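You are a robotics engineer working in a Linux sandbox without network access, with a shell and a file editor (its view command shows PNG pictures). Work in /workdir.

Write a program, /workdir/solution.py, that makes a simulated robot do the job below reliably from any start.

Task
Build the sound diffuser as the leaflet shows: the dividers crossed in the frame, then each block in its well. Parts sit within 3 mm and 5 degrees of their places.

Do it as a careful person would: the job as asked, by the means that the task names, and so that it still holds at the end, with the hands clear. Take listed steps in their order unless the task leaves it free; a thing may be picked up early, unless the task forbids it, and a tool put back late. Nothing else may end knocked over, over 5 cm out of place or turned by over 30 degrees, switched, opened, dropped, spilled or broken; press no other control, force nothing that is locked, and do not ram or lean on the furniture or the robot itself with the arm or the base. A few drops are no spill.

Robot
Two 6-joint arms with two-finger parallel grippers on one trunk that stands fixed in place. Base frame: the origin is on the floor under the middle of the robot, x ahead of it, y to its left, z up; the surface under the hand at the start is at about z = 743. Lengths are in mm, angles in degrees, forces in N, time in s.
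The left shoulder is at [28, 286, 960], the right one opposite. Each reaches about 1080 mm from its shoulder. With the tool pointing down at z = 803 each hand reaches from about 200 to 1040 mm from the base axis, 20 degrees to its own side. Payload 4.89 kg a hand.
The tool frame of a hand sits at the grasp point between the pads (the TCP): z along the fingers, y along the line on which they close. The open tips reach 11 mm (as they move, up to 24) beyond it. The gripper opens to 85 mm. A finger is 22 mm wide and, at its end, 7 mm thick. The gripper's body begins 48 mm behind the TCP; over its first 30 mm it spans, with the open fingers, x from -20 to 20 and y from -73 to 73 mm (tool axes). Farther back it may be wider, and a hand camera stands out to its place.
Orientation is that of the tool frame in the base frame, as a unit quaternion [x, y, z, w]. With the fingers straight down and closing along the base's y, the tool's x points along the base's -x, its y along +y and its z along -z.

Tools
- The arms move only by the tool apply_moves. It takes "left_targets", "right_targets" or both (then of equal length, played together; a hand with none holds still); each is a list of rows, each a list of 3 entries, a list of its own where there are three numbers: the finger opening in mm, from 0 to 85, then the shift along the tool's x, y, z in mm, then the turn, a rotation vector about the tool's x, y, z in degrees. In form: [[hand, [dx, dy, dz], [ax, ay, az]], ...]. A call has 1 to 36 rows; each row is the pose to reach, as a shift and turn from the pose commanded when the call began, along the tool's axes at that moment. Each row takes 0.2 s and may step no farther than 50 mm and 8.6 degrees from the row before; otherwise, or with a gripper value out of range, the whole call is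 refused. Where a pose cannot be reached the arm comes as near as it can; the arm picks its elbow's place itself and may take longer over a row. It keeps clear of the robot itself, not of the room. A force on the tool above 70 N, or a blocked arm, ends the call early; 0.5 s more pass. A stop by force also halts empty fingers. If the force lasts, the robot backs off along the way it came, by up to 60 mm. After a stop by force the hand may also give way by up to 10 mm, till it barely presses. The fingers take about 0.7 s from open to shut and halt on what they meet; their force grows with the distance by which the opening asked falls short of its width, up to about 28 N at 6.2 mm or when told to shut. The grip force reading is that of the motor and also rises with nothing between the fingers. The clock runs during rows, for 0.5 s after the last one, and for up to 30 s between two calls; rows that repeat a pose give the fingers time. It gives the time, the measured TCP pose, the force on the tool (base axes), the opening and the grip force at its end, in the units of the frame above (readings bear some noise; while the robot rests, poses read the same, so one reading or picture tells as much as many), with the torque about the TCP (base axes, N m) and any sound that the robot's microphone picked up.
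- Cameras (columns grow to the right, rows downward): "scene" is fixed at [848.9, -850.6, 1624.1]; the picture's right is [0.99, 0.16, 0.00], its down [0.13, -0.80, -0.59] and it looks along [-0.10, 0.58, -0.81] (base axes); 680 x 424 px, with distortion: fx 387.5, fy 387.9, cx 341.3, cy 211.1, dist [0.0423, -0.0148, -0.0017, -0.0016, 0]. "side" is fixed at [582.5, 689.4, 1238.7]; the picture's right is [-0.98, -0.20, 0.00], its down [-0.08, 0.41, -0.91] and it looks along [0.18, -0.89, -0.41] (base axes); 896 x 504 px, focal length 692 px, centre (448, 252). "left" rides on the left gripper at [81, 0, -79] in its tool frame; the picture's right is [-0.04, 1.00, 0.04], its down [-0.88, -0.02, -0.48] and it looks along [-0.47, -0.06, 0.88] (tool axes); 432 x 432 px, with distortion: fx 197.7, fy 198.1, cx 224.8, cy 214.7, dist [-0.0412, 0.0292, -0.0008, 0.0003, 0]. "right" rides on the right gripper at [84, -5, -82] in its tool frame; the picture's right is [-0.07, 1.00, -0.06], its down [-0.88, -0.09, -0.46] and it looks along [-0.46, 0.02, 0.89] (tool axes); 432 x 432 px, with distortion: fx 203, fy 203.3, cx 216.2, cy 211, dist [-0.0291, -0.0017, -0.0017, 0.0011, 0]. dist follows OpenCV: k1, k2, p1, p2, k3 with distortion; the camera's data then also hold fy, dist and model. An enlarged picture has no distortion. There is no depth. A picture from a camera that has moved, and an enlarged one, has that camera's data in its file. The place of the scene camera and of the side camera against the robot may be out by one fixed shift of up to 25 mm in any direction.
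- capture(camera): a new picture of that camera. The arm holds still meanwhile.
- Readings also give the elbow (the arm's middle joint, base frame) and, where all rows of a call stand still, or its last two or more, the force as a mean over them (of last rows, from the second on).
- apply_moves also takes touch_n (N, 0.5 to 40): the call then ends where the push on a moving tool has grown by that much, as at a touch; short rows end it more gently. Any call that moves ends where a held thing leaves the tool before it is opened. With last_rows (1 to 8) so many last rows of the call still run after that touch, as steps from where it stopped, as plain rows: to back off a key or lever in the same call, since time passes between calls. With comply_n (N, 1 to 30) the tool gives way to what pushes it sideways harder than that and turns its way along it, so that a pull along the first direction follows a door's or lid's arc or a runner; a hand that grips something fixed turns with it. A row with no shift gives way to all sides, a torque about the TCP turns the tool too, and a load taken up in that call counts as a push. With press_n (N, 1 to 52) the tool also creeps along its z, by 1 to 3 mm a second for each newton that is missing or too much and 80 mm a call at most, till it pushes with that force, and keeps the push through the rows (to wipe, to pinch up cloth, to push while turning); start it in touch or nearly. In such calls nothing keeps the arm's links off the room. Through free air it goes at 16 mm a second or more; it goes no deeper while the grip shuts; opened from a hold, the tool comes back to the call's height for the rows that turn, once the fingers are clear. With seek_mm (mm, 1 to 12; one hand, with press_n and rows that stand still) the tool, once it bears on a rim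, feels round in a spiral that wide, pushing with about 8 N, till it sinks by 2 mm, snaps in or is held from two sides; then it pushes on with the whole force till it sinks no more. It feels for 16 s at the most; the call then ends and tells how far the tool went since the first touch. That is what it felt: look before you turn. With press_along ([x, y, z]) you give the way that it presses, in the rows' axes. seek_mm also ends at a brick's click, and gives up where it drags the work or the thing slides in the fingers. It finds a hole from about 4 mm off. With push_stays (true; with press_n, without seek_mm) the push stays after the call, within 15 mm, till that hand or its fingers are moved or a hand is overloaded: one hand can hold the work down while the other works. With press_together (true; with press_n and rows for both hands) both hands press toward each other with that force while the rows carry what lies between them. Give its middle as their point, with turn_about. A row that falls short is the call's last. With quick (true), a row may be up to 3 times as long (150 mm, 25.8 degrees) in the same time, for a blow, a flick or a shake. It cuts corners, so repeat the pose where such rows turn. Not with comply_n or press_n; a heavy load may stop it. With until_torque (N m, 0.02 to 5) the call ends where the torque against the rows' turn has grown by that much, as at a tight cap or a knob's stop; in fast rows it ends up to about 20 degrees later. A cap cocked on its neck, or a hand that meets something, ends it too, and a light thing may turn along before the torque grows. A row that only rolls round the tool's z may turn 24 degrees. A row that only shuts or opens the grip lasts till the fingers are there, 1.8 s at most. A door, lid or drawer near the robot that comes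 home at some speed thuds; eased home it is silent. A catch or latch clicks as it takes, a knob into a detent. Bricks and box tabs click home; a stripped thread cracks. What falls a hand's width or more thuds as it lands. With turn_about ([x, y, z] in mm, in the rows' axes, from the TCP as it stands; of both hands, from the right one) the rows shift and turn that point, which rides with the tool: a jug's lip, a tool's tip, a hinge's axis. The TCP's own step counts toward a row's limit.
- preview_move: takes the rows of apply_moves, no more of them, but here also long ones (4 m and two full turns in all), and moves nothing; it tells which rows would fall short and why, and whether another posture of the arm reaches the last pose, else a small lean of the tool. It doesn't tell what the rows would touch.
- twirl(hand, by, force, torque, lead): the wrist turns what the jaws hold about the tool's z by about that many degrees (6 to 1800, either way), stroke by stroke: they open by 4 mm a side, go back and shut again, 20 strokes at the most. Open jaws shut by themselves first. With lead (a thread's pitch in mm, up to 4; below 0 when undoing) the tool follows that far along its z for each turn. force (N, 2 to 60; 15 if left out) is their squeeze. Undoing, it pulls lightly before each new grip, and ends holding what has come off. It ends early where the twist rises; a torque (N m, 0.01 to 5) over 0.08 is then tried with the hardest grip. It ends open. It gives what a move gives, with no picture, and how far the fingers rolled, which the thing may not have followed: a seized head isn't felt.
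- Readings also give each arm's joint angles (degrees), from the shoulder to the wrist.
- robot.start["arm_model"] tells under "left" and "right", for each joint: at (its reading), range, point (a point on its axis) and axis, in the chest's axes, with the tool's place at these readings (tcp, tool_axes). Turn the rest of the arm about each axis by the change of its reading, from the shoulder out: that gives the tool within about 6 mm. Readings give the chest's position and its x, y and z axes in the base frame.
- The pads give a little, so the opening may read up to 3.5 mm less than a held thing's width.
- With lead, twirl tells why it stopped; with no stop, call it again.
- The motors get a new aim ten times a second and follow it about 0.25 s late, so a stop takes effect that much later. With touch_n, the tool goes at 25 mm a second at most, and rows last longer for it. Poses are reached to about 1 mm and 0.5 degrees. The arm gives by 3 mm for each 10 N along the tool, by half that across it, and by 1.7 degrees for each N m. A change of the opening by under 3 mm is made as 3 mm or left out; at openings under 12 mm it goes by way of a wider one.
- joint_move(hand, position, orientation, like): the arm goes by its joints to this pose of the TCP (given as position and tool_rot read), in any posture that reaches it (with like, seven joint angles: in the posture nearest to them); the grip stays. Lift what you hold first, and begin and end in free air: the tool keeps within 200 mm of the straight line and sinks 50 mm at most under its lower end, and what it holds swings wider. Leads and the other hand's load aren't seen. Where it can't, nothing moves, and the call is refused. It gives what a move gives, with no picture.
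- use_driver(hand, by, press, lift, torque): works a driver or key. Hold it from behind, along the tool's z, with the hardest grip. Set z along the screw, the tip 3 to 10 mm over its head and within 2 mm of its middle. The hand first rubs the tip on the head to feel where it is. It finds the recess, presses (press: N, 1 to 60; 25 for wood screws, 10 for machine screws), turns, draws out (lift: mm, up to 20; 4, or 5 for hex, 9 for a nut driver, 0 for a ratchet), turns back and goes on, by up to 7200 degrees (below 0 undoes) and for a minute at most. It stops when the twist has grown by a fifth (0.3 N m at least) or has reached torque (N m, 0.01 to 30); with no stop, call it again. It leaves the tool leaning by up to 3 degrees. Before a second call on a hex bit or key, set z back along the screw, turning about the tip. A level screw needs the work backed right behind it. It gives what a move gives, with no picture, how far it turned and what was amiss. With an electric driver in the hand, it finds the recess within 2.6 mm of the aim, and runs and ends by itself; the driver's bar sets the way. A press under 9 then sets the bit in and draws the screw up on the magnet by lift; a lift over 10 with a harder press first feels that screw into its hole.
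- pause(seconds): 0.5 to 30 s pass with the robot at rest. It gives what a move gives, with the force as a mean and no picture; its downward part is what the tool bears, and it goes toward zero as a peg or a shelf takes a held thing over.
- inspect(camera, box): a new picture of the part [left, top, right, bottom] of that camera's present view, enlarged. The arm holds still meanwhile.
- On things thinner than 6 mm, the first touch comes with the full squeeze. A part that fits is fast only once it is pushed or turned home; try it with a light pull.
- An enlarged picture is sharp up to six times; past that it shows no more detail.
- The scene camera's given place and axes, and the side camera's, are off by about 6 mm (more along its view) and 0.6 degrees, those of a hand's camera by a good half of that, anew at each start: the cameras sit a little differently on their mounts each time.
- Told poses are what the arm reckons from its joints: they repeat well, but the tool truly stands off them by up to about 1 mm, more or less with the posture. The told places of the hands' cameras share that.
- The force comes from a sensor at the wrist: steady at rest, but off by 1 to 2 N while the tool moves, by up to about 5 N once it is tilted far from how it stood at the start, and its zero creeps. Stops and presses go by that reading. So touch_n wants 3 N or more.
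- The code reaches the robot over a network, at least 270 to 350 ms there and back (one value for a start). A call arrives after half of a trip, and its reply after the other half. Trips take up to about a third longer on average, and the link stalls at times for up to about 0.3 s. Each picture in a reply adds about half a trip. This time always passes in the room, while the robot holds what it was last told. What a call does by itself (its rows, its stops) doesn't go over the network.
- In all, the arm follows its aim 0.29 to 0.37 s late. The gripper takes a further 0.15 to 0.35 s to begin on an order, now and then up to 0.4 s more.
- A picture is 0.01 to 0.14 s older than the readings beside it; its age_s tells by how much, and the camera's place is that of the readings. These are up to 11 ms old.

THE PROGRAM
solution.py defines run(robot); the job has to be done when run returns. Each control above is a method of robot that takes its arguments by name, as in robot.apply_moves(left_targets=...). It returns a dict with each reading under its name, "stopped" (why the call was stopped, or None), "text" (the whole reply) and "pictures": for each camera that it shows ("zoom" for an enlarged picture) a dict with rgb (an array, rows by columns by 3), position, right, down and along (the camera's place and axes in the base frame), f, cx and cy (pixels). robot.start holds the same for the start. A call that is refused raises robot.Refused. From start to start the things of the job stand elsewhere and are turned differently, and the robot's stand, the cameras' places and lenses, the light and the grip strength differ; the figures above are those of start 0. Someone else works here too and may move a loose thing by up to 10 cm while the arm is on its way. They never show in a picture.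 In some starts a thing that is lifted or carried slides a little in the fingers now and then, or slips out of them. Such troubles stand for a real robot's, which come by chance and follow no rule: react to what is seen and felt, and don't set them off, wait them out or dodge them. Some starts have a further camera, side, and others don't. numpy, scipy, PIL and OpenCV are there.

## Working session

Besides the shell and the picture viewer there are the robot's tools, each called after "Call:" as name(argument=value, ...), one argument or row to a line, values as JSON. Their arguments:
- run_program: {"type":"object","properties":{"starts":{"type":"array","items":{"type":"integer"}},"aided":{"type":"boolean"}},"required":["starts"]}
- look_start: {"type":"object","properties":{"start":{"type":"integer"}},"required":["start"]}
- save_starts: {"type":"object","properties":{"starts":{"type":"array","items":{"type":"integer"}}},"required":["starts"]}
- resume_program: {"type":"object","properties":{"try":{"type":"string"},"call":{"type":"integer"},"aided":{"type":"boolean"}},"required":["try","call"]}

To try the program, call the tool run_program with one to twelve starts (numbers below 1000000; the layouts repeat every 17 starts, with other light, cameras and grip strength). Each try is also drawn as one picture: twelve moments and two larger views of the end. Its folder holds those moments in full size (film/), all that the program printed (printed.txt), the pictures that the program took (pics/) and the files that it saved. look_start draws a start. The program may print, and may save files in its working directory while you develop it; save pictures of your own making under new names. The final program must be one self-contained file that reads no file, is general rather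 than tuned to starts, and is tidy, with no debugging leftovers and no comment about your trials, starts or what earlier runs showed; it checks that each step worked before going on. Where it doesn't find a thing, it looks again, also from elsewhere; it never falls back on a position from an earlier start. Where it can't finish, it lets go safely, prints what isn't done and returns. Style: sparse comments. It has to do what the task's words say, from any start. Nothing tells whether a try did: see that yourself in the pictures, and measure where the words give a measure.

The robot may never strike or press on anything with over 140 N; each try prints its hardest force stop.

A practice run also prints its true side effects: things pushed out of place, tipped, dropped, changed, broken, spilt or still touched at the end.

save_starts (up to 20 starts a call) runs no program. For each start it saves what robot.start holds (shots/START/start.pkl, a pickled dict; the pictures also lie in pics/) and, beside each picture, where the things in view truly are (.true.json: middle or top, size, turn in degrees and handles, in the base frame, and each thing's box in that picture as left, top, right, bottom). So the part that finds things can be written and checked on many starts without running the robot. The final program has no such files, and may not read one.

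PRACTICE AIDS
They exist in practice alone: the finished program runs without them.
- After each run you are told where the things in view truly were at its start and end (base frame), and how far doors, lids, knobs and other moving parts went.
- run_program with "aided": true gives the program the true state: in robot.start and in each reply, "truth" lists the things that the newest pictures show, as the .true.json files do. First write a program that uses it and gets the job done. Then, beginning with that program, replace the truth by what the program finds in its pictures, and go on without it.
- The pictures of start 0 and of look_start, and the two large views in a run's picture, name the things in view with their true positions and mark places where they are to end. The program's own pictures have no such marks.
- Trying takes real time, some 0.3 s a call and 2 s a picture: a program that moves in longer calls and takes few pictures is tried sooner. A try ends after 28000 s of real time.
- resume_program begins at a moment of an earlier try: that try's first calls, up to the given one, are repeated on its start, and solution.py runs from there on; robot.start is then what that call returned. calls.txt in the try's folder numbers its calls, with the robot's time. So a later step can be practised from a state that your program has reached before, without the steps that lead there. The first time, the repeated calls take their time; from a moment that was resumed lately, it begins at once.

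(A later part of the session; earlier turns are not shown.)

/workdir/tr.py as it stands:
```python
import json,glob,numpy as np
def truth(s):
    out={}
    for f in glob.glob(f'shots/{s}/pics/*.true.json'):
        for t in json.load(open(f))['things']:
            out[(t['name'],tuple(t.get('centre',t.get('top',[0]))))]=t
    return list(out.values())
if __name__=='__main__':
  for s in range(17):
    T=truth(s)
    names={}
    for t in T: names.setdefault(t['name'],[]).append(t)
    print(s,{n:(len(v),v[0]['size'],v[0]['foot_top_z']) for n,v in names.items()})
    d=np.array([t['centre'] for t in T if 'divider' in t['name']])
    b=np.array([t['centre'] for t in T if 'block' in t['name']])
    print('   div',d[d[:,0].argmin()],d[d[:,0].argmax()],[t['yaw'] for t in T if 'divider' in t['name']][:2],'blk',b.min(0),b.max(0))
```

Call:
look_start(
  start=1,
)

```text
t: 0.0
left_position: [631.4, 166.6, 1015.4]
left_tool_rot: [0.0, 1.0, 0.0, 0.0]
left_wrist_force: [0.0, 0.0, 0.0]
left_moment: [0.0, 0.0, 0.0]
left_finger_gap: 85.3
left_gripper_force: 0.0
left_joint angles: [11.5, 18.3, 0.0, 87.5, 105.7, 90.0, 11.5]
left_elbow: [188.9, 386.9, 1363.9]
right_position: [673.7, -362.0, 1073.4]
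right_tool_rot: [0.001, 1.0, 0.0, 0.0]
right_wrist_force: [0.0, 0.0, 0.0]
right_moment: [0.0, 0.0, 0.0]
right_finger_gap: 85.3
right_gripper_force: 0.2
right_joint angles: [-7.2, 15.5, 0.0, 82.4, 97.9, 90.0, -7.1]
right_elbow: [173.1, -427.0, 1370.1]
chest position: [0.0, -0.1, 959.9]
chest axes: [[1.0, 0.0, 0.0], [0.0, 1.0, 0.0], [0.0, 0.0, 1.0]]
pictures: runs/002_start1/pics/000_scene.png, runs/002_start1/pics/000_right.png, runs/002_start1/pics/000_left.png, runs/002_start1/pics/000_side.png
```

View /workdir/runs/002_start1/pics/000_side.png

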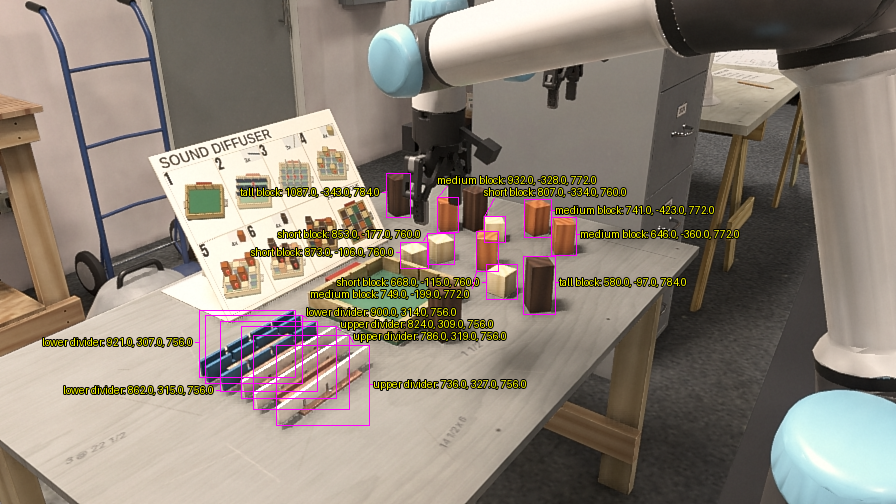

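```bash
cd /workdir; cat > solution.py <<'E'
import pickle, numpy as np
def run(robot):
    def z(cam, box):
        r = robot.inspect(camera=cam, box=box)
        print(cam, box, r['text'][:600], {k:(v.shape if hasattr(v,'shape') and v.ndim>1 else v) for k,v in r['pictures']['zoom'].items()})
    z('side',[40,70,360,350])
    z('side',[60,130,180,230])
    z('side',[150,110,270,210])
    z('side',[230,90,350,200])
    z('side',[260,160,360,260])
    z('side',[120,210,290,340])
    z('side',[270,230,500,380])
    z('side',[120,310,400,500])
    z('scene',[325,160,445,260])
    z('scene',[365,105,470,190])
    r=robot.capture(camera='left')
    print(r['text'], r.keys())
    r=robot.apply_moves(left_targets=[[85,[0,0,-10],[0,0,0]]])
    print(r['text'], r.keys(), r['pictures'].keys())
    r=robot.preview_move(left_targets=[[85,[-500,0,300],[0,0,0]],[85,[-700,0,300],[0,0,0]]])
    print(r['text'], r.keys())
    r=robot.pause(seconds=0.5)
    print(r['text'], r.keys())
    print(robot.start.get('truth'))
E
```

```text
(no output)
```

Call:
run_program(
  starts=[0],
  aided=true,
)

```text
start 0: the program ran to its end; ended at 9 s after 14 calls; force stops 0; side effects: none; picture: runs/003_start0/film.png
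truly, at the start (base frame, mm): upper divider middle [841.0, 109.0, 765.0], turned -105.0 degrees; upper divider middle [997.0, 68.0, 765.0], turned 75.0 degrees; upper divider middle [958.0, 78.0, 765.0], turned -105.0 degrees; lower divider middle [919.0, 89.0, 765.0], turned -105.0 degrees; lower divider middle [880.0, 99.0, 765.0], turned 75.0 degrees; lower divider middle [1036.0, 58.0, 765.0], turned -105.0 degrees; short block middle [729.0, -502.0, 769.0], turned 31.0 degrees; short block middle [675.0, -154.0, 769.0], turned 152.0 degrees; short block middle [599.0, -218.0, 769.0], turned 130.0 degrees; short block middle [944.0, -588.0, 769.0], turned 171.0 degrees; medium block middle [639.0, -619.0, 783.0], turned 64.0 degrees; medium block middle [957.0, -349.0, 783.0], turned -20.0 degrees; medium block middle [710.0, -409.0, 783.0], turned -68.0 degrees; medium block middle [826.0, -641.0, 783.0], turned 176.0 degrees; tall block middle [569.0, -310.0, 796.0], turned -65.0 degrees; tall block middle [666.0, -467.0, 796.0], turned -115.0 degrees
truly, at the end (base frame, mm): upper divider middle [841.0, 109.0, 765.0], turned -105.0 degrees; upper divider middle [997.0, 68.0, 765.0], turned 75.0 degrees; upper divider middle [958.0, 78.0, 765.0], turned -105.0 degrees; lower divider middle [919.0, 89.0, 765.0], turned -105.0 degrees; lower divider middle [880.0, 99.0, 765.0], turned 75.0 degrees; lower divider middle [1036.0, 58.0, 765.0], turned -105.0 degrees; short block middle [729.0, -502.0, 769.0], turned 31.0 degrees; short block middle [675.0, -154.0, 769.0], turned 152.0 degrees; short block middle [599.0, -218.0, 769.0], turned 130.0 degrees; short block middle [944.0, -588.0, 769.0], turned 171.0 degrees; medium block middle [639.0, -619.0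, 783.0], turned 64.0 degrees; medium block middle [957.0, -349.0, 783.0], turned -20.0 degrees; medium block middle [710.0, -409.0, 783.0], turned -68.0 degrees; medium block middle [826.0, -641.0, 783.0], turned 176.0 degrees; tall block middle [569.0, -310.0, 796.0], turned -65.0 degrees; tall block middle [666.0, -467.0, 796.0], turned -115.0 degrees
position', 'right_tool_rot', 'right_wrist_force', 'right_mean force', 'right_moment', 'right_finger_gap', 'right_gripper_force', 'right_joint angles', 'right_elbow', 'chest position', 'chest axes', 'truth', 'pictures'])
[{'name': 'upper divider', 'centre': [841.0, 109.0, 765.0], 'size': [212.0, 5.0, 32.0], 'yaw': -105.0, 'tilt': 0, 'foot_top_z': [749.0, 781.0]}, {'name': 'upper divider', 'centre': [997.0, 68.0, 765.0], 'size': [212.0, 5.0, 32.0], 'yaw': 75.0, 'tilt': 0, 'foot_top_z': [749.0, 781.0]}, {'name': 'upper divider', 'centre': [958.0, 78.0, 765.0], 'size': [212.0, 5.0, 32.0], 'yaw': -105.0, 'tilt': 0, 'foot_top_z': [749.0, 781.0]}, {'name': 'lower divider', 'centre': [919.0, 89.0, 765.0], 'size': [212.0, 5.0, 32.0], 'yaw': -105.0, 'tilt': 0, 'foot_top_z': [749.0, 781.0]}, {'name': 'lower divider', 'centre': [880.0, 99.0, 765.0], 'size': [212.0, 5.0, 32.0], 'yaw': 75.0, 'tilt': 0, 'foot_top_z': [749.0, 781.0]}, {'name': 'lower divider', 'centre': [1036.0, 58.0, 765.0], 'size': [212.0, 5.0, 32.0], 'yaw': -105.0, 'tilt': 0, 'foot_top_z': [749.0, 781.0]}, {'name': 'short block', 'centre': [729.0, -502.0, 769.0], 'size': [45.0, 45.0, 53.0], 'yaw': 31.0, 'tilt': 0, 'foot_top_z': [743.0, 796.0]}, {'name': 'short block', 'centre': [675.0, -154.0, 769.0], 'size': [45.0, 45.0, 53.0], 'yaw': 152.0, 'tilt': 0, 'foot_top_z': [743.0, 796.0]}, {'name': 'short block', 'centre': [599.0, -218.0, 769.0], 'size': [45.0, 45.0, 53.0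], 'yaw': 130.0, 'tilt': 0, 'foot_top_z': [743.0, 796.0]}, {'name': 'short block', 'centre': [944.0, -588.0, 769.0], 'size': [45.0, 45.0, 53.0], 'yaw': 171.0, 'tilt': 0, 'foot_top_z': [743.0, 796.0]}, {'name': 'medium block', 'centre': [639.0, -619.0, 783.0], 'size': [45.0, 45.0, 80.0], 'yaw': 64.0, 'tilt': 0, 'foot_top_z': [743.0, 823.0]}, {'name': 'medium block', 'centre': [957.0, -349.0, 783.0], 'size': [45.0, 45.0, 80.0], 'yaw': -20.0, 'tilt': 0, 'foot_top_z': [743.0, 823.0]}, {'name': 'medium block', 'centre': [710.0, -409.0, 783.0], 'size': [45.0, 45.0, 80.0], 'yaw': -68.0, 'tilt': 0, 'foot_top_z': [743.0, 823.0]}, {'name': 'medium block', 'centre': [826.0, -641.0, 783.0], 'size': [45.0, 45.0, 80.0], 'yaw': 176.0, 'tilt': 0, 'foot_top_z': [743.0, 823.0]}, {'name': 'tall block', 'centre': [569.0, -310.0, 796.0], 'size': [45.0, 45.0, 106.0], 'yaw': -65.0, 'tilt': 0, 'foot_top_z': [743.0, 849.0]}, {'name': 'tall block', 'centre': [666.0, -467.0, 796.0], 'size': [45.0, 45.0, 106.0], 'yaw': -115.0, 'tilt': 0, 'foot_top_z': [743.0, 849.0]}]
```

```bash
cd /workdir; ls runs/003_start0 runs/003_start0/pics; head -c 6000 runs/003_start0/printed.txt | cut -c1-700 | head -30; echo ....; grep -n -A60 'shall\|fall short\|row' runs/003_start0/printed.txt | cut -c1-500 | head -40; cat runs/003_start0/calls.txt
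```

```text
runs/003_start0:
calls.txt
film
film.png
pics
printed.txt
solution.py

runs/003_start0/pics:
000_left.json
000_left.png
000_right.json
000_right.png
000_scene.json
000_scene.png
000_side.json
000_side.png
001_zoom.json
001_zoom.png
002_zoom.json
002_zoom.png
003_zoom.json
003_zoom.png
004_zoom.json
004_zoom.png
005_zoom.json
005_zoom.png
006_zoom.json
006_zoom.png
007_zoom.json
007_zoom.png
008_zoom.json
008_zoom.png
009_zoom.json
009_zoom.png
010_zoom.json
010_zoom.png
012_left.json
012_left.png
side [40, 70, 360, 350] 1.80 times; it has an f, cx and cy of its own {'position': array([ 582.5,  689.4, 1238.7]), 'right': array([-0.9792, -0.2027,  0.    ]), 'down': array([-0.0839,  0.4053, -0.9103]), 'along': array([ 0.1845, -0.8914, -0.4139]), 'f': 1246.3, 'cx': 806.4, 'cy': 327.6, 'age_s': 0.042, 'rgb': (504, 896, 3)}
side [60, 130, 180, 230] 5.04 times; it has an f, cx and cy of its own {'position': array([ 582.5,  689.4, 1238.7]), 'right': array([-0.9792, -0.2027,  0.    ]), 'down': array([-0.0839,  0.4053, -0.9103]), 'along': array([ 0.1845, -0.8914, -0.4139]), 'f': 3489.5, 'cx': 2101.1, 'cy': 614.9, 'age_s': 0.038, 'rgb': (504, 896, 3)}
side [150, 110, 270, 210] 5.04 times; it has an f, cx and cy of its own {'position': array([ 582.5,  689.4, 1238.7]), 'right': array([-0.9792, -0.2027,  0.    ]), 'down': array([-0.0839,  0.4053, -0.9103]), 'along': array([ 0.1845, -0.8914, -0.4139]), 'f': 3489.5, 'cx': 1647.5, 'cy': 715.7, 'age_s': 0.018, 'rgb': (504, 896, 3)}
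side [230, 90, 350, 200] 4.58 times; it has an f, cx and cy of its own {'position': array([ 582.5,  689.4, 1238.7]), 'right': array([-0.9792, -0.2027,  0.    ]), 'down': array([-0.0839,  0.4053, -0.9103]), 'along': array([ 0.1845, -0.8914, -0.4139]), 'f': 3172.3, 'cx': 1171.9, 'cy': 742.3, 'age_s': 0.015, 'rgb': (504, 896, 3)}
side [260, 160, 360, 260] 5.04 times; it has an f, cx and cy of its own {'position': array([ 582.5,  689.4, 1238.7]), 'right': array([-0.9792, -0.2027,  0.    ]), 'down': array([-0.0839,  0.4053, -0.9103]), 'along': array([ 0.1845, -0.8914, -0.4139]), 'f': 3489.5, 'cx': 1143.5, 'cy': 463.7, 'age_s': 0.028, 'rgb': (504, 896, 3)}
side [120, 210, 290, 340] 3.88 times; it has an f, cx and cy of its own {'position': array([ 582.5,  689.4, 1238.7]), 'right': array([-0.9792, -0.2027,  0.    ]), 'down': array([-0.0839,  0.4053, -0.9103]), 'along': array([ 0.1845, -0.8914, -0.4139]), 'f': 2684.2, 'cx': 1390.1, 'cy': 162.8, 'age_s': 0.034, 'rgb': (504, 896, 3)}
side [270, 230, 500, 380] 3.36 times; it has an f, cx and cy of its own {'position': array([ 582.5,  689.4, 1238.7]), 'right': array([-0.9792, -0.2027,  0.    ]), 'down': array([-0.0839,  0.4053, -0.9103]), 'along': array([ 0.1845, -0.8914, -0.4139]), 'f': 2326.3, 'cx': 659.7, 'cy': 73.9, 'age_s': 0.041, 'rgb': (504, 896, 3)}
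side [120, 310, 400, 500] 2.65 times; it has an f, cx and cy of its own {'position': array([ 582.5,  689.4, 1238.7]), 'right': array([-0.9792, -0.2027,  0.    ]), 'down': array([-0.0839,  0.4053, -0.9103]), 'along': array([ 0.1845, -0.8914, -0.4139]), 'f': 1836.6, 'cx': 946.7, 'cy': -153.9, 'age_s': 0.034, 'rgb': (504, 896, 3)}
scene [325, 160, 445, 260] 4.24 times; it has an f, cx and cy of its own {'position': array([ 848.9, -850.6, 1624.1]), 'right': array([0.9867, 0.1623, 0.    ]), 'down': array([ 0.1315, -0.7995, -0.5861]), 'along': array([-0.0951,  0.5783, -0.8102]), 'f': 1643.6, 'cx': 154.9, 'cy': 216.2, 'age_s': 0.02, 'rgb': (423, 680, 3)}
scene [365, 105, 470, 190] 5.01 times; it has an f, cx and cy of its own {'position': array([ 848.9, -850.6, 1624.1]), 'right': array([0.9867, 0.1623, 0.    ]), 'down': array([ 0.1315, -0.7995, -0.5861]), 'along': array([-0.0951,  0.5783, -0.8102]), 'f': 1940.2, 'cx': -40.4, 'cy': 528.3, 'age_s': 0.046, 'rgb': (423, 680, 3)}
taken dict_keys(['stopped', 'text', 'taken', 'truth', 'pictures'])
t: 7.1
left_position: [613.6, 149.5, 1100.4]
left_tool_rot: [0.0, 1.0, 0.0, 0.001]
left_wrist_force: [0.0, -0.2, -0.1]
left_moment: [0.03, -0.01, -0.01]
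left_finger_gap: 85.1
left_gripper_force: 0.0
left_joint angles: [13.5, 15.0, 0.0, 79.1, 94.2, 90.0, 13.5]
left_elbow: [165.1, 386.9, 1370.0]
right_position: [577.1, -337.4, 1017.1]
right_tool_rot: [0.0, 1.0, 0.0, 0.0]
right_wrist_force: [-0.2, 0.1, 0.0]
right_moment: [-0.02, -0.03, 0.01]
right_finger_gap: 85.1
right_gripper_force: 0.1
right_joint angles: [-5.7, 4.6, 0.0, 103.9, 108.6, 90.0, -5.8]
right_elbow: [95.0, -416.1, 1383.8]
left joints allow a turn about the tool's z of: [180.0, -160.0]
chest position: [0.0, -0.0, 960.1]
....
32:left hand would fall short: row 1, 2 (row 1: joint 3 at its end (1 is at the shoulder); short by 220.0 mm and 0.0 degrees; no clear posture reaches the last pose from here) dict_keys(['stopped', 'text', 'left hand would fall short', 'truth', 'pictures'])
33-t: 8.9
34-left_position: [613.7, 149.5, 1100.4]
35-left_tool_rot: [0.0, 1.0, 0.0, 0.001]
36-left_wrist_force: [-0.2, 0.2, 0.3]
37-left_mean force: [0.04, -0.03, 0.11]
38-left_moment: [-0.03, -0.03, -0.01]
39-left_finger_gap: 85.1
40-left_gripper_force: 0.1
41-left_joint angles: [13.5, 15.0, 0.0, 79.1, 94.2, 90.0, 13.5]
42-left_elbow: [166.0, 386.9, 1370.0]
43-right_position: [577.1, -337.3, 1017.1]
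44-right_tool_rot: [0.0, 1.0, 0.0, 0.0]
45-right_wrist_force: [0.0, 0.1, -0.3]
46-right_mean force: [-0.04, 0.13, 0.04]
47-right_moment: [-0.01, 0.02, 0.01]
48-right_finger_gap: 85.1
49-right_gripper_force: 0.1
50-right_joint angles: [-5.7, 4.6, 0.0, 103.9, 108.6, 90.0, -5.8]
51-right_elbow: [95.0, -416.1, 1383.8]
52-chest position: [0.0, -0.0, 960.1]
53-chest axes: [[1.0, 0.0, 0.0], [0.0, 1.0, 0.0], [0.0, 0.0, 1.0]] dict_keys(['stopped', 'text', 't', 'left_position', 'left_tool_rot', 'left_wrist_force', 'left_mean force', 'left_moment', 'left_finger_gap', 'left_gripper_force', 'left_joint angles', 'left_elbow', 'right_position', 'right_tool_rot', 'right_wrist_force', 'right_mean force', 'right_moment', 'right_finger_gap', 'right_gripper_force', 'right_joint angles', 'right_elbow', 'chest position', 'chest axes', 'truth', 'pictures'])
54-[{'name': 'upper divider', 'centre': [841.0, 109.0, 765.0], 'size': [212.0, 5.0, 32.0], 'yaw': -105.0, 'tilt': 0, 'foot_top_z': [749.0, 781.0]}, {'name': 'upper divider', 'centre': [997.0, 68.0, 765.0], 'size': [212.0, 5.0, 32.0], 'yaw': 75.0, 'tilt': 0, 'foot_top_z': [749.0, 781.0]}, {'name': 'upper divider', 'centre': [958.0, 78.0, 765.0], 'size': [212.0, 5.0, 32.0], 'yaw': -105.0, 'tilt': 0, 'foot_top_z': [749.0, 781.0]}, {'name': 'lower divider', 'centre': [919.0, 89.0, 765.0], 'size': [2
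1 0.2 s inspect
2 0.8 s inspect
3 1.4 s inspect
4 1.9 s inspect
5 2.5 s inspect
6 3.0 s inspect
7 3.5 s inspect
8 4.1 s inspect
9 4.7 s inspect
10 5.3 s inspect
11 5.8 s capture
12 7.1 s apply_moves
13 7.5 s preview_move
14 8.9 s pause
```

```bash
cd /workdir; cat > mont.py <<'E'
import sys,cv2,numpy as np
out=sys.argv[1]; nc=int(sys.argv[2]); sc=float(sys.argv[3]); fs=sys.argv[4:]
ims=[cv2.imread(f) for f in fs]
ims=[cv2.resize(i,None,fx=sc,fy=sc,interpolation=cv2.INTER_CUBIC if sc>1 else cv2.INTER_AREA) for i in ims]
h=max(i.shape[0] for i in ims); w=max(i.shape[1] for i in ims)
nr=(len(ims)+nc-1)//nc
M=np.zeros((nr*h,nc*w,3),np.uint8)
for k,i in enumerate(ims):
    cv2.putText(i,fs[k].split('/')[-1][:-4],(4,14),0,0.45,(0,255,255),1)
    M[k//nc*h:k//nc*h+i.shape[0],k%nc*w:k%nc*w+i.shape[1]]=i
cv2.imwrite(out,M)
E
P=runs/003_start0/pics; python3 mont.py v/a.png 2 1 $P/002_zoom.png $P/003_zoom.png $P/005_zoom.png $P/006_zoom.png;  python3 mont.py v/b.png 2 1 $P/007_zoom.png $P/008_zoom.png $P/009_zoom.png $P/010_zoom.png
```

```text
(no output)
```

View /workdir/v/a.png

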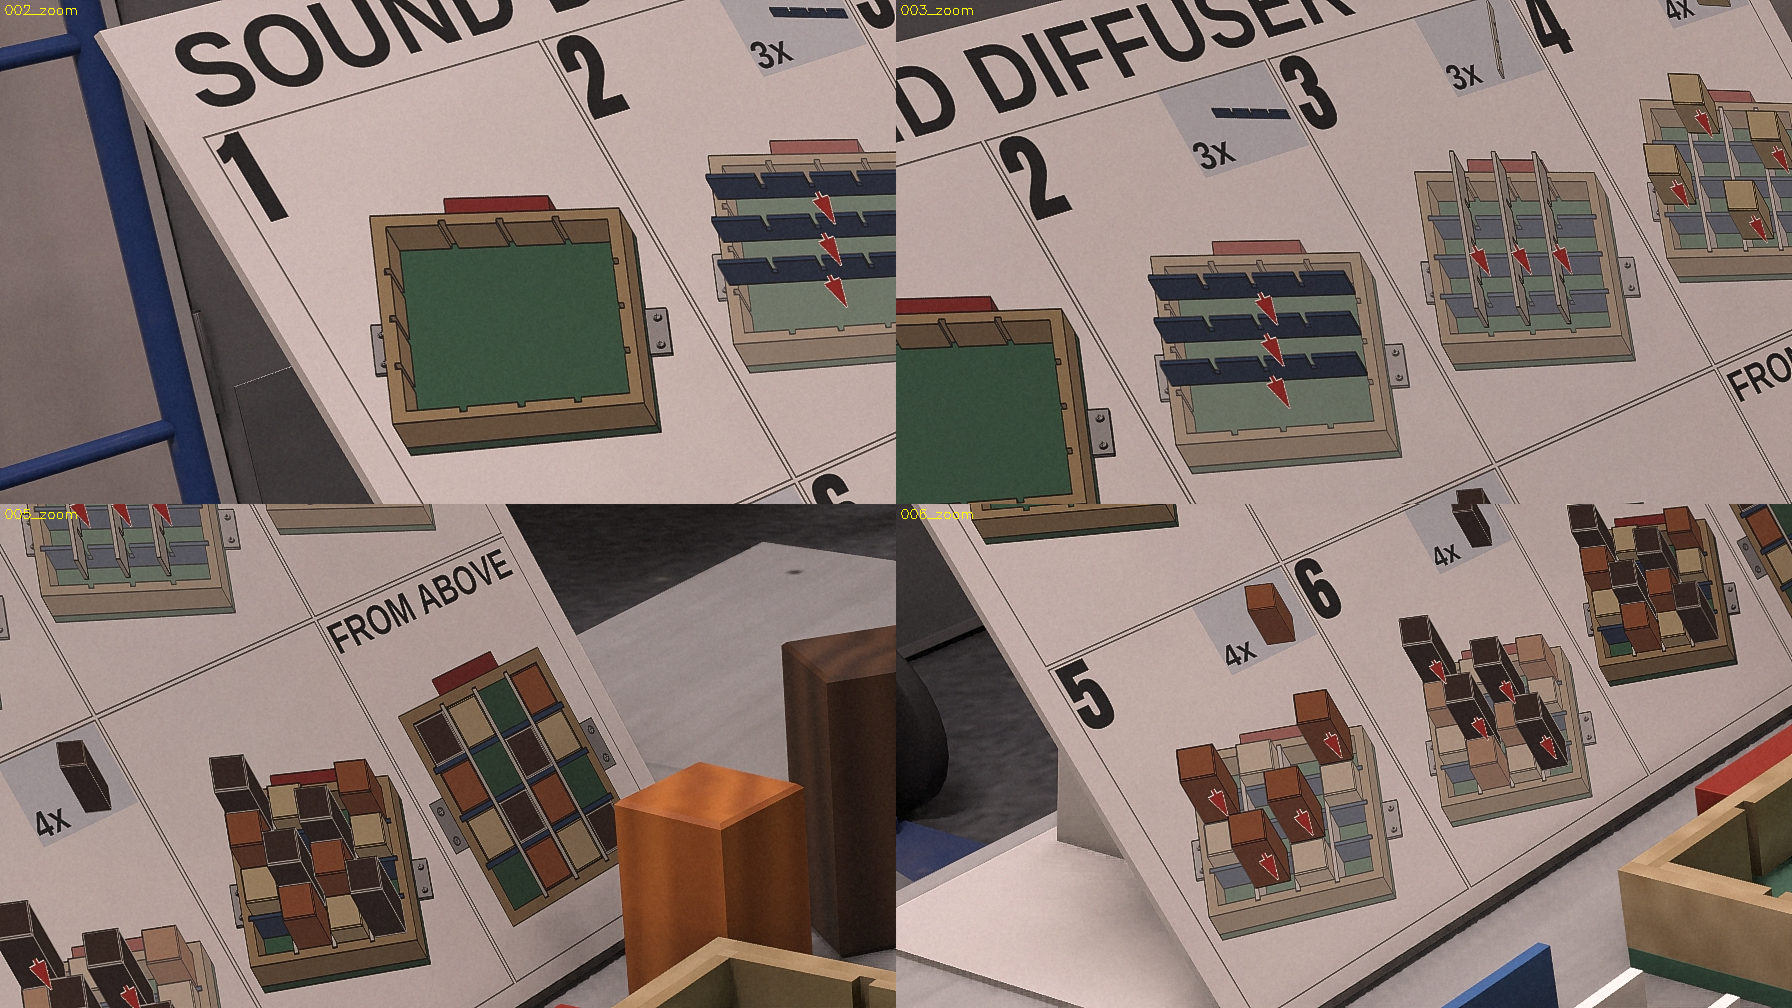

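View /workdir/v/b.png

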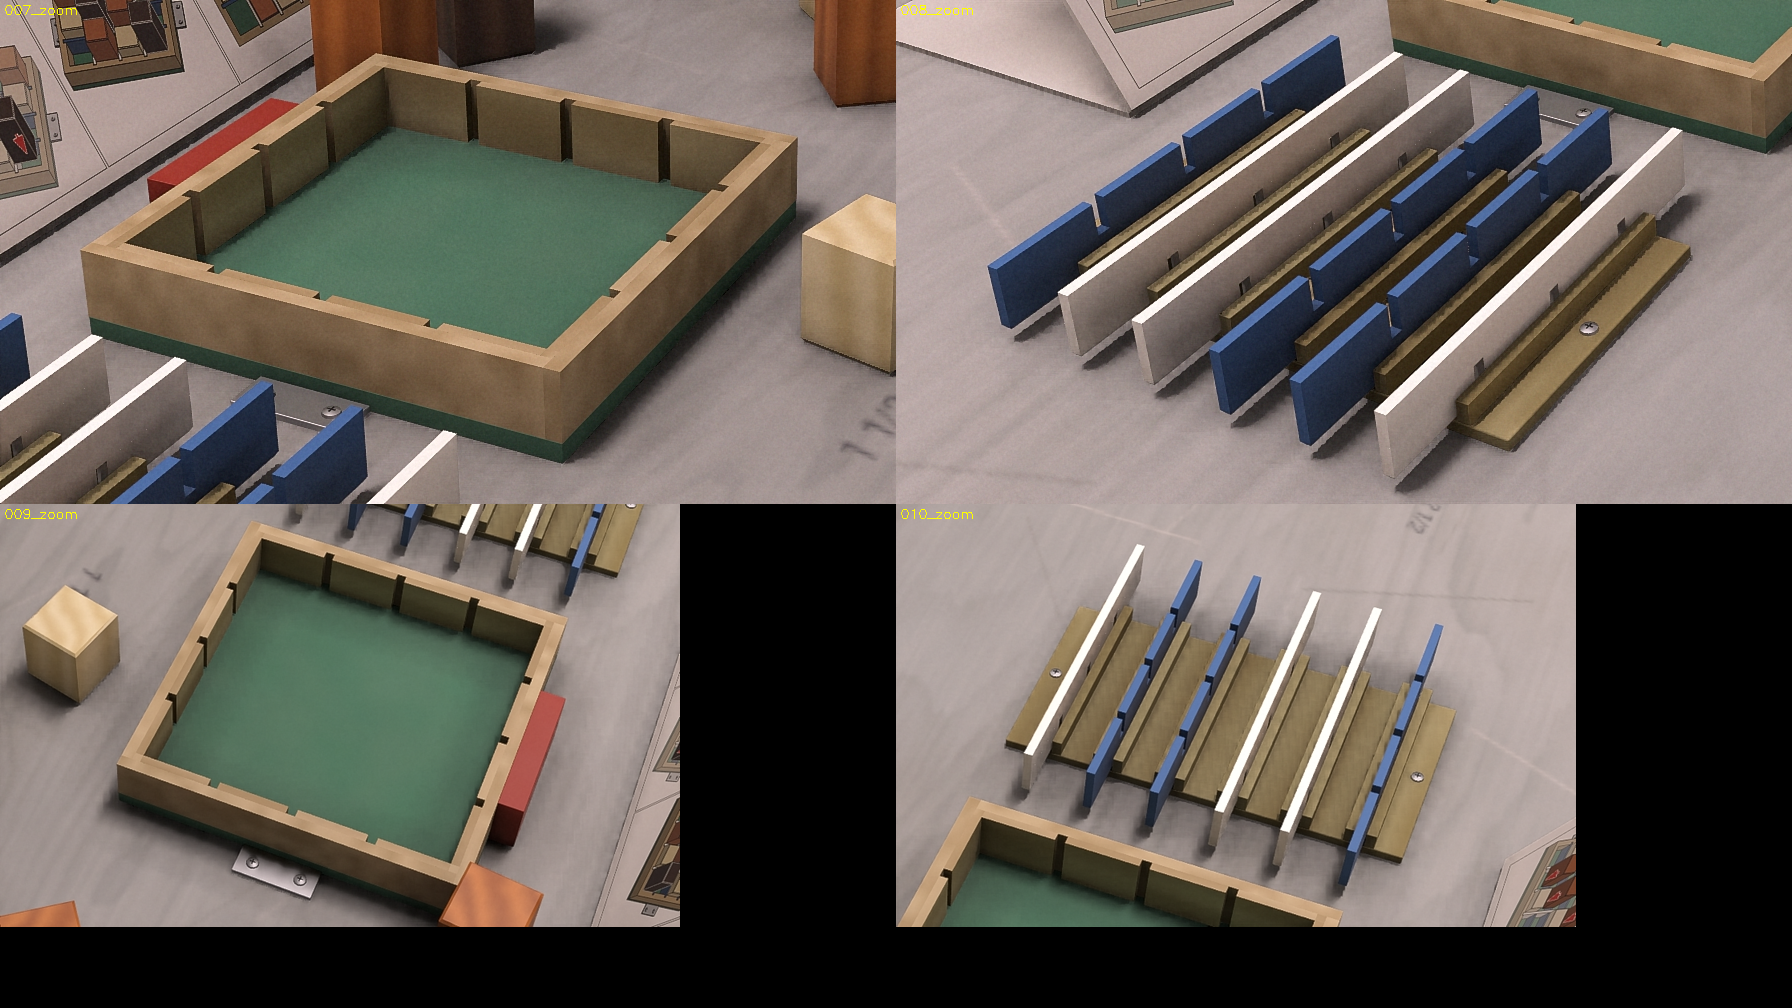

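Call:
save_starts(
  starts=[17,18,19,20,21,22,23,24,25,26,27,28,29,30,31,32,33,34,35,51],
)

```text
shots/17: start.pkl, pics/000_scene.true.json, pics/000_right.true.json, pics/000_left.true.json, pics/000_side.true.json
shots/18: start.pkl, pics/000_scene.true.json, pics/000_right.true.json, pics/000_left.true.json, pics/000_side.true.json
shots/19: start.pkl, pics/000_scene.true.json, pics/000_right.true.json, pics/000_left.true.json, pics/000_side.true.json
shots/20: start.pkl, pics/000_scene.true.json, pics/000_right.true.json, pics/000_left.true.json, pics/000_side.true.json
shots/21: start.pkl, pics/000_scene.true.json, pics/000_right.true.json, pics/000_left.true.json, pics/000_side.true.json
shots/22: start.pkl, pics/000_scene.true.json, pics/000_right.true.json, pics/000_left.true.json, pics/000_side.true.json
shots/23: start.pkl, pics/000_scene.true.json, pics/000_right.true.json, pics/000_left.true.json, pics/000_side.true.json
shots/24: start.pkl, pics/000_scene.true.json, pics/000_right.true.json, pics/000_left.true.json, pics/000_side.true.json
shots/25: start.pkl, pics/000_scene.true.json, pics/000_right.true.json, pics/000_left.true.json, pics/000_side.true.json
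shots/26: start.pkl, pics/000_scene.true.json, pics/000_right.true.json, pics/000_left.true.json, pics/000_side.true.json
shots/27: start.pkl, pics/000_scene.true.json, pics/000_right.true.json, pics/000_left.true.json, pics/000_side.true.json
shots/28: start.pkl, pics/000_scene.true.json, pics/000_right.true.json, pics/000_left.true.json, pics/000_side.true.json
shots/29: start.pkl, pics/000_scene.true.json, pics/000_right.true.json, pics/000_left.true.json, pics/000_side.true.json
shots/30: start.pkl, pics/000_scene.true.json, pics/000_right.true.json, pics/000_left.true.json, pics/000_side.true.json
shots/31: start.pkl, pics/000_scene.true.json, pics/000_right.true.json, pics/000_left.true.json, pics/000_side.true.json
shots/32: start.pkl, pics/000_scene.true.json, pics/000_right.true.json, pics/000_left.true.json, pics/000_side.true.json
shots/33: start.pkl, pics/000_scene.true.json, pics/000_right.true.json, pics/000_left.true.json, pics/000_side.true.json
shots/34: start.pkl, pics/000_scene.true.json, pics/000_right.true.json, pics/000_left.true.json, pics/000_side.true.json
shots/35: start.pkl, pics/000_scene.true.json, pics/000_right.true.json, pics/000_left.true.json, pics/000_side.true.json
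shots/51: start.pkl, pics/000_scene.true.json, pics/000_right.true.json, pics/000_left.true.json, pics/000_side.true.json
```

```bash
cd /workdir; cat > reach0.py <<'E'
import pickle,cv2,numpy as np,os
from tr import truth
L=np.array([60,420]);R=np.array([60,-420])
for s in sorted([int(x) for x in os.listdir('shots')],key=lambda s:(s%17,s)):
    T=truth(s); d=pickle.load(open(f'shots/{s}/start.pkl','rb')); p=d['pictures']['scene']
    z=[t for t in T if 'block' in t['name']][0]['foot_top_z'][0]
    xs,ys=np.meshgrid(np.arange(500,1050,2.),np.arange(-400,400,2.))
    P=np.stack([xs,ys,xs*0+z+8],-1)-p['position']
    u=P@p['right']/(P@p['along'])*p['f']+p['cx'];v=P@p['down']/(P@p['along'])*p['f']+p['cy']
    im=cv2.remap(p['rgb'],u.astype('f4'),v.astype('f4'),1).astype(float)
    m=(im[...,1]>1.2*im[...,0])&(im[...,1]>1.02*im[...,2])
    n,lab,st,c=cv2.connectedComponentsWithStats(m.astype('u1'))
    k=1+st[1:,4].argmax(); F=np.array([500+2*c[k,0],-400+2*c[k,1]])
    D=sorted([t for t in T if 'divider' in t['name']],key=lambda t:t['centre'][0])
    B=np.array([t['centre'][:2] for t in T if 'block' in t['name']])
    n=np.linalg.norm
    print(s,'side' in d['pictures'],z,D[0]['size'][0],'F',F.round(),'FL %d FR %d'%(n(F-L),n(F-R)),''.join(t['name'][0] for t in D),[int(n(t['centre'][:2]-L)) for t in D],[int(t['yaw']%180-90) for t in D],'blkR',np.sort(n(B-R,axis=1))[-3:].astype(int), max(t['tilt'] for t in T), d['arm_model']['left']['point'][0])
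E
python3 reach0.py
```

```text
0 True 743.0 212.0 F [ 870. -193.] FL 1015 FR 840 ulluul [840, 880, 920, 960, 1000, 1040] [-15, -15, -15, -15, -15, -15] blkR [797 899 899] 0 [60.0, 420.0, 0.0]
17 True 743.0 212.0 F [ 856. -181.] FL 996 FR 830 ulluul [840, 880, 920, 960, 1000, 1040] [-15, -15, -15, -15, -15, -15] blkR [797 899 899] 0 [60.0, 420.0, 0.0]
34 True 743.0 212.0 F [ 879. -196.] FL 1025 FR 849 ulluul [840, 880, 920, 960, 1000, 1040] [-15, -15, -15, -15, -15, -15] blkR [797 899 899] 0 [60.0, 420.0, 0.0]
51 True 743.0 212.0 F [ 866. -185.] FL 1007 FR 839 ulluul [840, 880, 920, 960, 1000, 1040] [-15, -15, -15, -15, -15, -15] blkR [797 899 899] 0 [60.0, 420.0, 0.0]
1 True 735.0 198.0 F [810.  61.] FL 831 FR 890 uuulll [682, 732, 772, 808, 846, 868] [-1, -3, -3, -3, -3, -3] blkR [ 871  876 1029] 0 [60.0, 420.0, 0.0]
18 True 735.0 198.0 F [817.  38.] FL 847 FR 884 uuulll [682, 732, 772, 808, 846, 868] [-1, -3, -3, -3, -3, -3] blkR [ 871  876 1029] 0 [60.0, 420.0, 0.0]
35 True 735.0 198.0 F [833.  64.] FL 850 FR 911 uuulll [682, 732, 772, 808, 846, 868] [-1, -3, -3, -3, -3, -3] blkR [ 871  876 1029] 0 [60.0, 420.0, 0.0]
2 True 738.0 208.0 F [ 823. -119.] FL 934 FR 820 uulull [786, 825, 864, 903, 944, 983] [-15, -15, -15, -15, -15, -15] blkR [793 806 955] 0 [60.0, 420.0, 0.0]
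19 True 738.0 208.0 F [825. -97.] FL 923 FR 830 uulull [786, 825, 864, 903, 944, 983] [-15, -15, -15, -15, -15, -15] blkR [793 806 955] 0 [60.0, 420.0, 0.0]
3 True 738.0 215.0 F [ 780. -213.] FL 959 FR 749 uuulll [786, 809, 849, 893, 927, 970] [-14, -14, -14, -14, -14, -14] blkR [848 862 907] 0 [60.0, 420.0, 0.0]
20 True 738.0 215.0 F [ 773. -235.] FL 968 FR 737 uuulll [786, 809, 849, 893, 927, 970] [-14, -14, -14, -14, -14, -14] blkR [848 862 907] 0 [60.0, 420.0, 0.0]
4 True 747.0 186.0 F [798. -15.] FL 856 FR 841 uullul [710, 746, 781, 817, 852, 902] [-7, -7, -7, -7, -7, -8] blkR [787 858 905] 0 [60.0, 420.0, 0.0]
21 True 747.0 186.0 F [811. -13.] FL 866 FR 854 uullul [711, 746, 782, 817, 852, 902] [-7, -7, -7, -7, -7, -8] blkR [787 858 905] 0 [60.0, 420.0, 0.0]
5 True 746.0 201.0 F [757. 215.] FL 726 FR 942 uuulll [558, 614, 653, 692, 729, 779] [10, 12, 12, 12, 12, 12] blkR [ 958  997 1092] 0 [60.0, 420.0, 0.0]
22 True 746.0 201.0 F [786. 194.] FL 760 FR 950 uuulll [558, 614, 653, 692, 729, 779] [10, 12, 12, 12, 12, 12] blkR [ 958  997 1092] 0 [60.0, 420.0, 0.0]
6 True 746.0 211.0 F [841.  53.] FL 862 FR 912 uuulll [627, 663, 700, 738, 761, 813] [13, 13, 13, 13, 10, 13] blkR [ 878  911 1017] 0 [60.0, 420.0, 0.0]
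23 True 746.0 211.0 F [826.  36.] FL 856 FR 890 uuulll [627, 663, 700, 738, 761, 813] [13, 13, 13, 13, 10, 13] blkR [ 878  911 1017] 0 [60.0, 420.0, 0.0]
7 True 731.0 194.0 F [834. 170.] FL 813 FR 972 uuulll [601, 638, 674, 711, 748, 784] [8, 7, 8, 8, 8, 8] blkR [ 963 1004 1039] 0 [60.0, 420.0, 0.0]
24 True 731.0 194.0 F [781. 181.] FL 759 FR 939 uuulll [601, 638, 674, 711, 748, 784] [8, 7, 8, 8, 8, 8] blkR [ 963 1004 1039] 0 [60.0, 420.0, 0.0]
8 True 745.0 190.0 F [846.  77.] FL 857 FR 930 lulluu [701, 761, 798, 847, 870, 895] [-9, -6, -6, -4, -6, -6] blkR [ 853  878 1062] 0 [60.0, 420.0, 0.0]
25 True 745.0 190.0 F [835. 102.] FL 837 FR 934 lulluu [701, 761, 798, 847, 870, 895] [-9, -6, -6, -4, -6, -6] blkR [ 853  878 1062] 0 [60.0, 420.0, 0.0]
9 True 745.0 204.0 F [ 795. -220.] FL 974 FR 761 uuulll [724, 756, 787, 821, 850, 888] [4, 4, 4, 4, 4, 4] blkR [ 882  892 1012] 0 [60.0, 420.0, 0.0]
26 True 745.0 204.0 F [ 801. -207.] FL 970 FR 770 uuulll [724, 756, 787, 821, 850, 888] [4, 4, 4, 4, 4, 4] blkR [ 882  892 1012] 0 [60.0, 420.0, 0.0]
10 True 738.0 209.0 F [808.  21.] FL 847 FR 868 ullluu [682, 711, 762, 799, 852, 878] [0, 0, -1, 0, 1, 0] blkR [881 890 900] 0 [60.0, 420.0, 0.0]
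27 True 738.0 209.0 F [808. -12.] FL 863 FR 852 ullluu [682, 711, 762, 799, 852, 878] [0, 0, -1, 0, 1, 0] blkR [881 890 900] 0 [60.0, 420.0, 0.0]
11 True 750.0 189.0 F [ 826. -205.] FL 988 FR 795 lulluu [790, 842, 877, 913, 948, 984] [-15, -14, -14, -14, -14, -14] blkR [844 854 945] 0 [60.0, 420.0, 0.0]
28 True 750.0 189.0 F [ 816. -203.] FL 979 FR 786 lulluu [790, 842, 877, 913, 948, 984] [-15, -14, -14, -14, -14, -14] blkR [844 854 945] 0 [60.0, 420.0, 0.0]
12 True 746.0 192.0 F [842.   9.] FL 883 FR 891 ullulu [739, 777, 813, 849, 886, 922] [-8, -8, -8, -8, -8, -8] blkR [828 856 909] 0 [60.0, 420.0, 0.0]
29 True 746.0 192.0 F [833.  56.] FL 854 FR 907 ullulu [740, 777, 814, 850, 886, 922] [-8, -8, -8, -8, -8, -8] blkR [828 856 909] 0 [60.0, 420.0, 0.0]
13 True 730.0 208.0 F [825. 152.] FL 811 FR 955 uuulll [709, 746, 804, 831, 883, 923] [-9, -4, -7, -7, -7, -7] blkR [ 903  988 1049] 0 [60.0, 420.0, 0.0]
30 True 730.0 208.0 F [847. 166.] FL 826 FR 981 uuulll [709, 746, 804, 831, 883, 923] [-9, -4, -7, -7, -7, -7] blkR [ 903  988 1049] 0 [60.0, 420.0, 0.0]
14 True 733.0 195.0 F [840. 102.] FL 842 FR 937 uuulll [635, 684, 710, 743, 784, 831] [6, 4, 4, 3, 5, 4] blkR [ 881 1002 1010] 0 [60.0, 420.0, 0.0]
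31 True 733.0 195.0 F [825.  99.] FL 829 FR 924 uuulll [635, 684, 710, 743, 784, 831] [6, 4, 4, 3, 5, 4] blkR [ 881 1002 1010] 0 [60.0, 420.0, 0.0]
15 True 730.0 202.0 F [824.  56.] FL 846 FR 900 luullu [681, 718, 757, 794, 833, 870] [2, 2, 2, 2, 2, 2] blkR [900 951 983] 0 [60.0, 420.0, 0.0]
32 True 730.0 202.0 F [833. 103.] FL 835 FR 933 luullu [681, 718, 757, 794, 833, 870] [2, 2, 2, 2, 2, 2] blkR [900 951 983] 0 [60.0, 420.0, 0.0]
16 True 737.0 212.0 F [809. -26.] FL 871 FR 846 uuulll [746, 771, 801, 849, 908, 948] [-13, -13, -15, -12, -13, -13] blkR [781 782 917] 0 [60.0, 420.0, 0.0]
33 True 737.0 212.0 F [826. -53.] FL 900 FR 849 uuulll [746, 771, 801, 849, 908, 948] [-13, -13, -15, -12, -13, -13] blkR [781 782 917] 0 [60.0, 420.0, 0.0]
```

```bash
cd /workdir; mkdir -p dev; cat > dev/base0.py <<'E'
import pickle, time
import cv2
import numpy as np
from scipy.spatial.transform import Rotation as Rot
def rot(axis, deg):
    return Rot.from_rotvec(np.radians(deg)*np.asarray(axis,float)/np.linalg.norm(axis)).as_matrix()
DOWN=np.diag([-1.,1,-1])
class Bot:
    def __init__(s, robot):
        s.r=robot; s.s=robot.start; s.g={'left':85,'right':85}; s.log=[]
    def pose(s,h):
        return np.array(s.s[h+'_position'],float), Rot.from_quat(s.s[h+'_tool_rot']).as_matrix()
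    def go(s,h,p,R=None,g=None,step=40,hold=1,**k):
        p0,R0=s.pose(h)
        if g is not None: s.g[h]=g
        d=R0.T@(np.asarray(p,float)-p0)
        w=np.zeros(3) if R is None else np.degrees(Rot.from_matrix(R0.T@R).as_rotvec())
        n=int(max(1,np.ceil(np.linalg.norm(d)/step),np.ceil(np.linalg.norm(w)/8)))
        rows=[[s.g[h],(d*i/n).tolist(),(w*i/n).tolist()] for i in range(1,n+1)]
        rows+=[rows[-1]]*hold
        t=time.time()
        s.s=s.r.apply_moves(**{h+'_targets':rows},**k)
        p1,R1=s.pose(h)
        print('go',h,np.round(p,1),'err',np.round(p1-p,2),None if R is None else np.degrees(Rot.from_matrix(R1@R.T).as_rotvec()).round(2),s.s['stopped'],s.s[h+'_joint angles'],'F',s.s[h+'_wrist_force'],s.s[h+'_moment'],'gap',s.s[h+'_finger_gap'],s.s[h+'_gripper_force'],'t',s.s['t'],'%.1fs'%(time.time()-t))
        return s.s
    def shot(s,cam,box=None,tag=''):
        t=time.time()
        r=s.r.capture(camera=cam) if box is None else s.r.inspect(camera=cam,box=[int(b) for b in box])
        t1=time.time()
        p=dict(r['pictures'][cam if box is None else 'zoom'])
        p.update(cam=cam,tag=tag,box=box,state={k:v for k,v in s.s.items() if k not in('pictures','text','arm_model')},truth=r.get('truth'))
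        s.log.append(p); print('shot',len(s.log)-1,cam,box,tag,'%.1f %.1fs'%(t1-t,time.time()-t1),sorted({t['name'] for t in r.get('truth') or []}))
        return p
    def save(s):
        pickle.dump(s.log,open('log.pkl','wb'))
E
cat dev/base0.py > solution.py; cat >> solution.py <<'E'
def run(robot):
    b=Bot(robot)
    F=np.array([820,54,770.])
    b.go('right',[550,-450,1050],DOWN)
    b.go('left',F+[-30,0,200],DOWN)
    print(b.s['text'], type(b.s), type(b.s['pictures']))
    b.shot('left'); b.shot('left',[0,0,432,432]); b.shot('left',[110,170,340,400])
    b.go('left',F+[-60,0,170],rot([0,1,0],-15)@DOWN)
    b.shot('left'); b.shot('left',[100,100,340,340])
    for yaw in (0,90,-90):
        R=rot([0,0,1],yaw)@DOWN
        b.go('left',F+[0,0,90],R)
        b.shot('left',[0,0,432,432])
        b.shot('left',[70,20,230,180]); b.shot('left',[210,20,370,180])
    b.go('left',[800,315,900],rot([0,0,1],-90)@DOWN)
    b.shot('left',[0,0,432,432]); b.shot('left',[70,40,240,210]); b.shot('left',[210,40,380,210])
    b.go('left',[800,400,860],rot([1,0,0],-25)@rot([0,0,1],-90)@DOWN)
    b.shot('left',[0,0,432,432]); b.shot('left',[70,60,240,230]); b.shot('left',[210,60,380,230])
    b.go('left',[800,250,1000],DOWN)
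    b.go('left',[850,50,1000],rot([0,1,0],-30)@DOWN)
    b.shot('left',[0,0,432,432]);b.shot('left',[70,60,240,230])
    b.go('left',[650,100,950],DOWN)
    b.go('right',[650,-220,1000],rot([1,0,0],62)@rot([0,0,1],90)@DOWN)
    b.shot('right',[0,0,432,432]);b.shot('right',[116,130,316,330])
    b.go('left',[650,100,950],rot([0,0,1],-90)@DOWN)
    for g in (85,55,40,16,0):
        b.go('left',[650,100,950],g=g,hold=4)
        b.shot('right',[156,170,276,290],tag=g)
    b.save()
E
```

```text
(no output)
```

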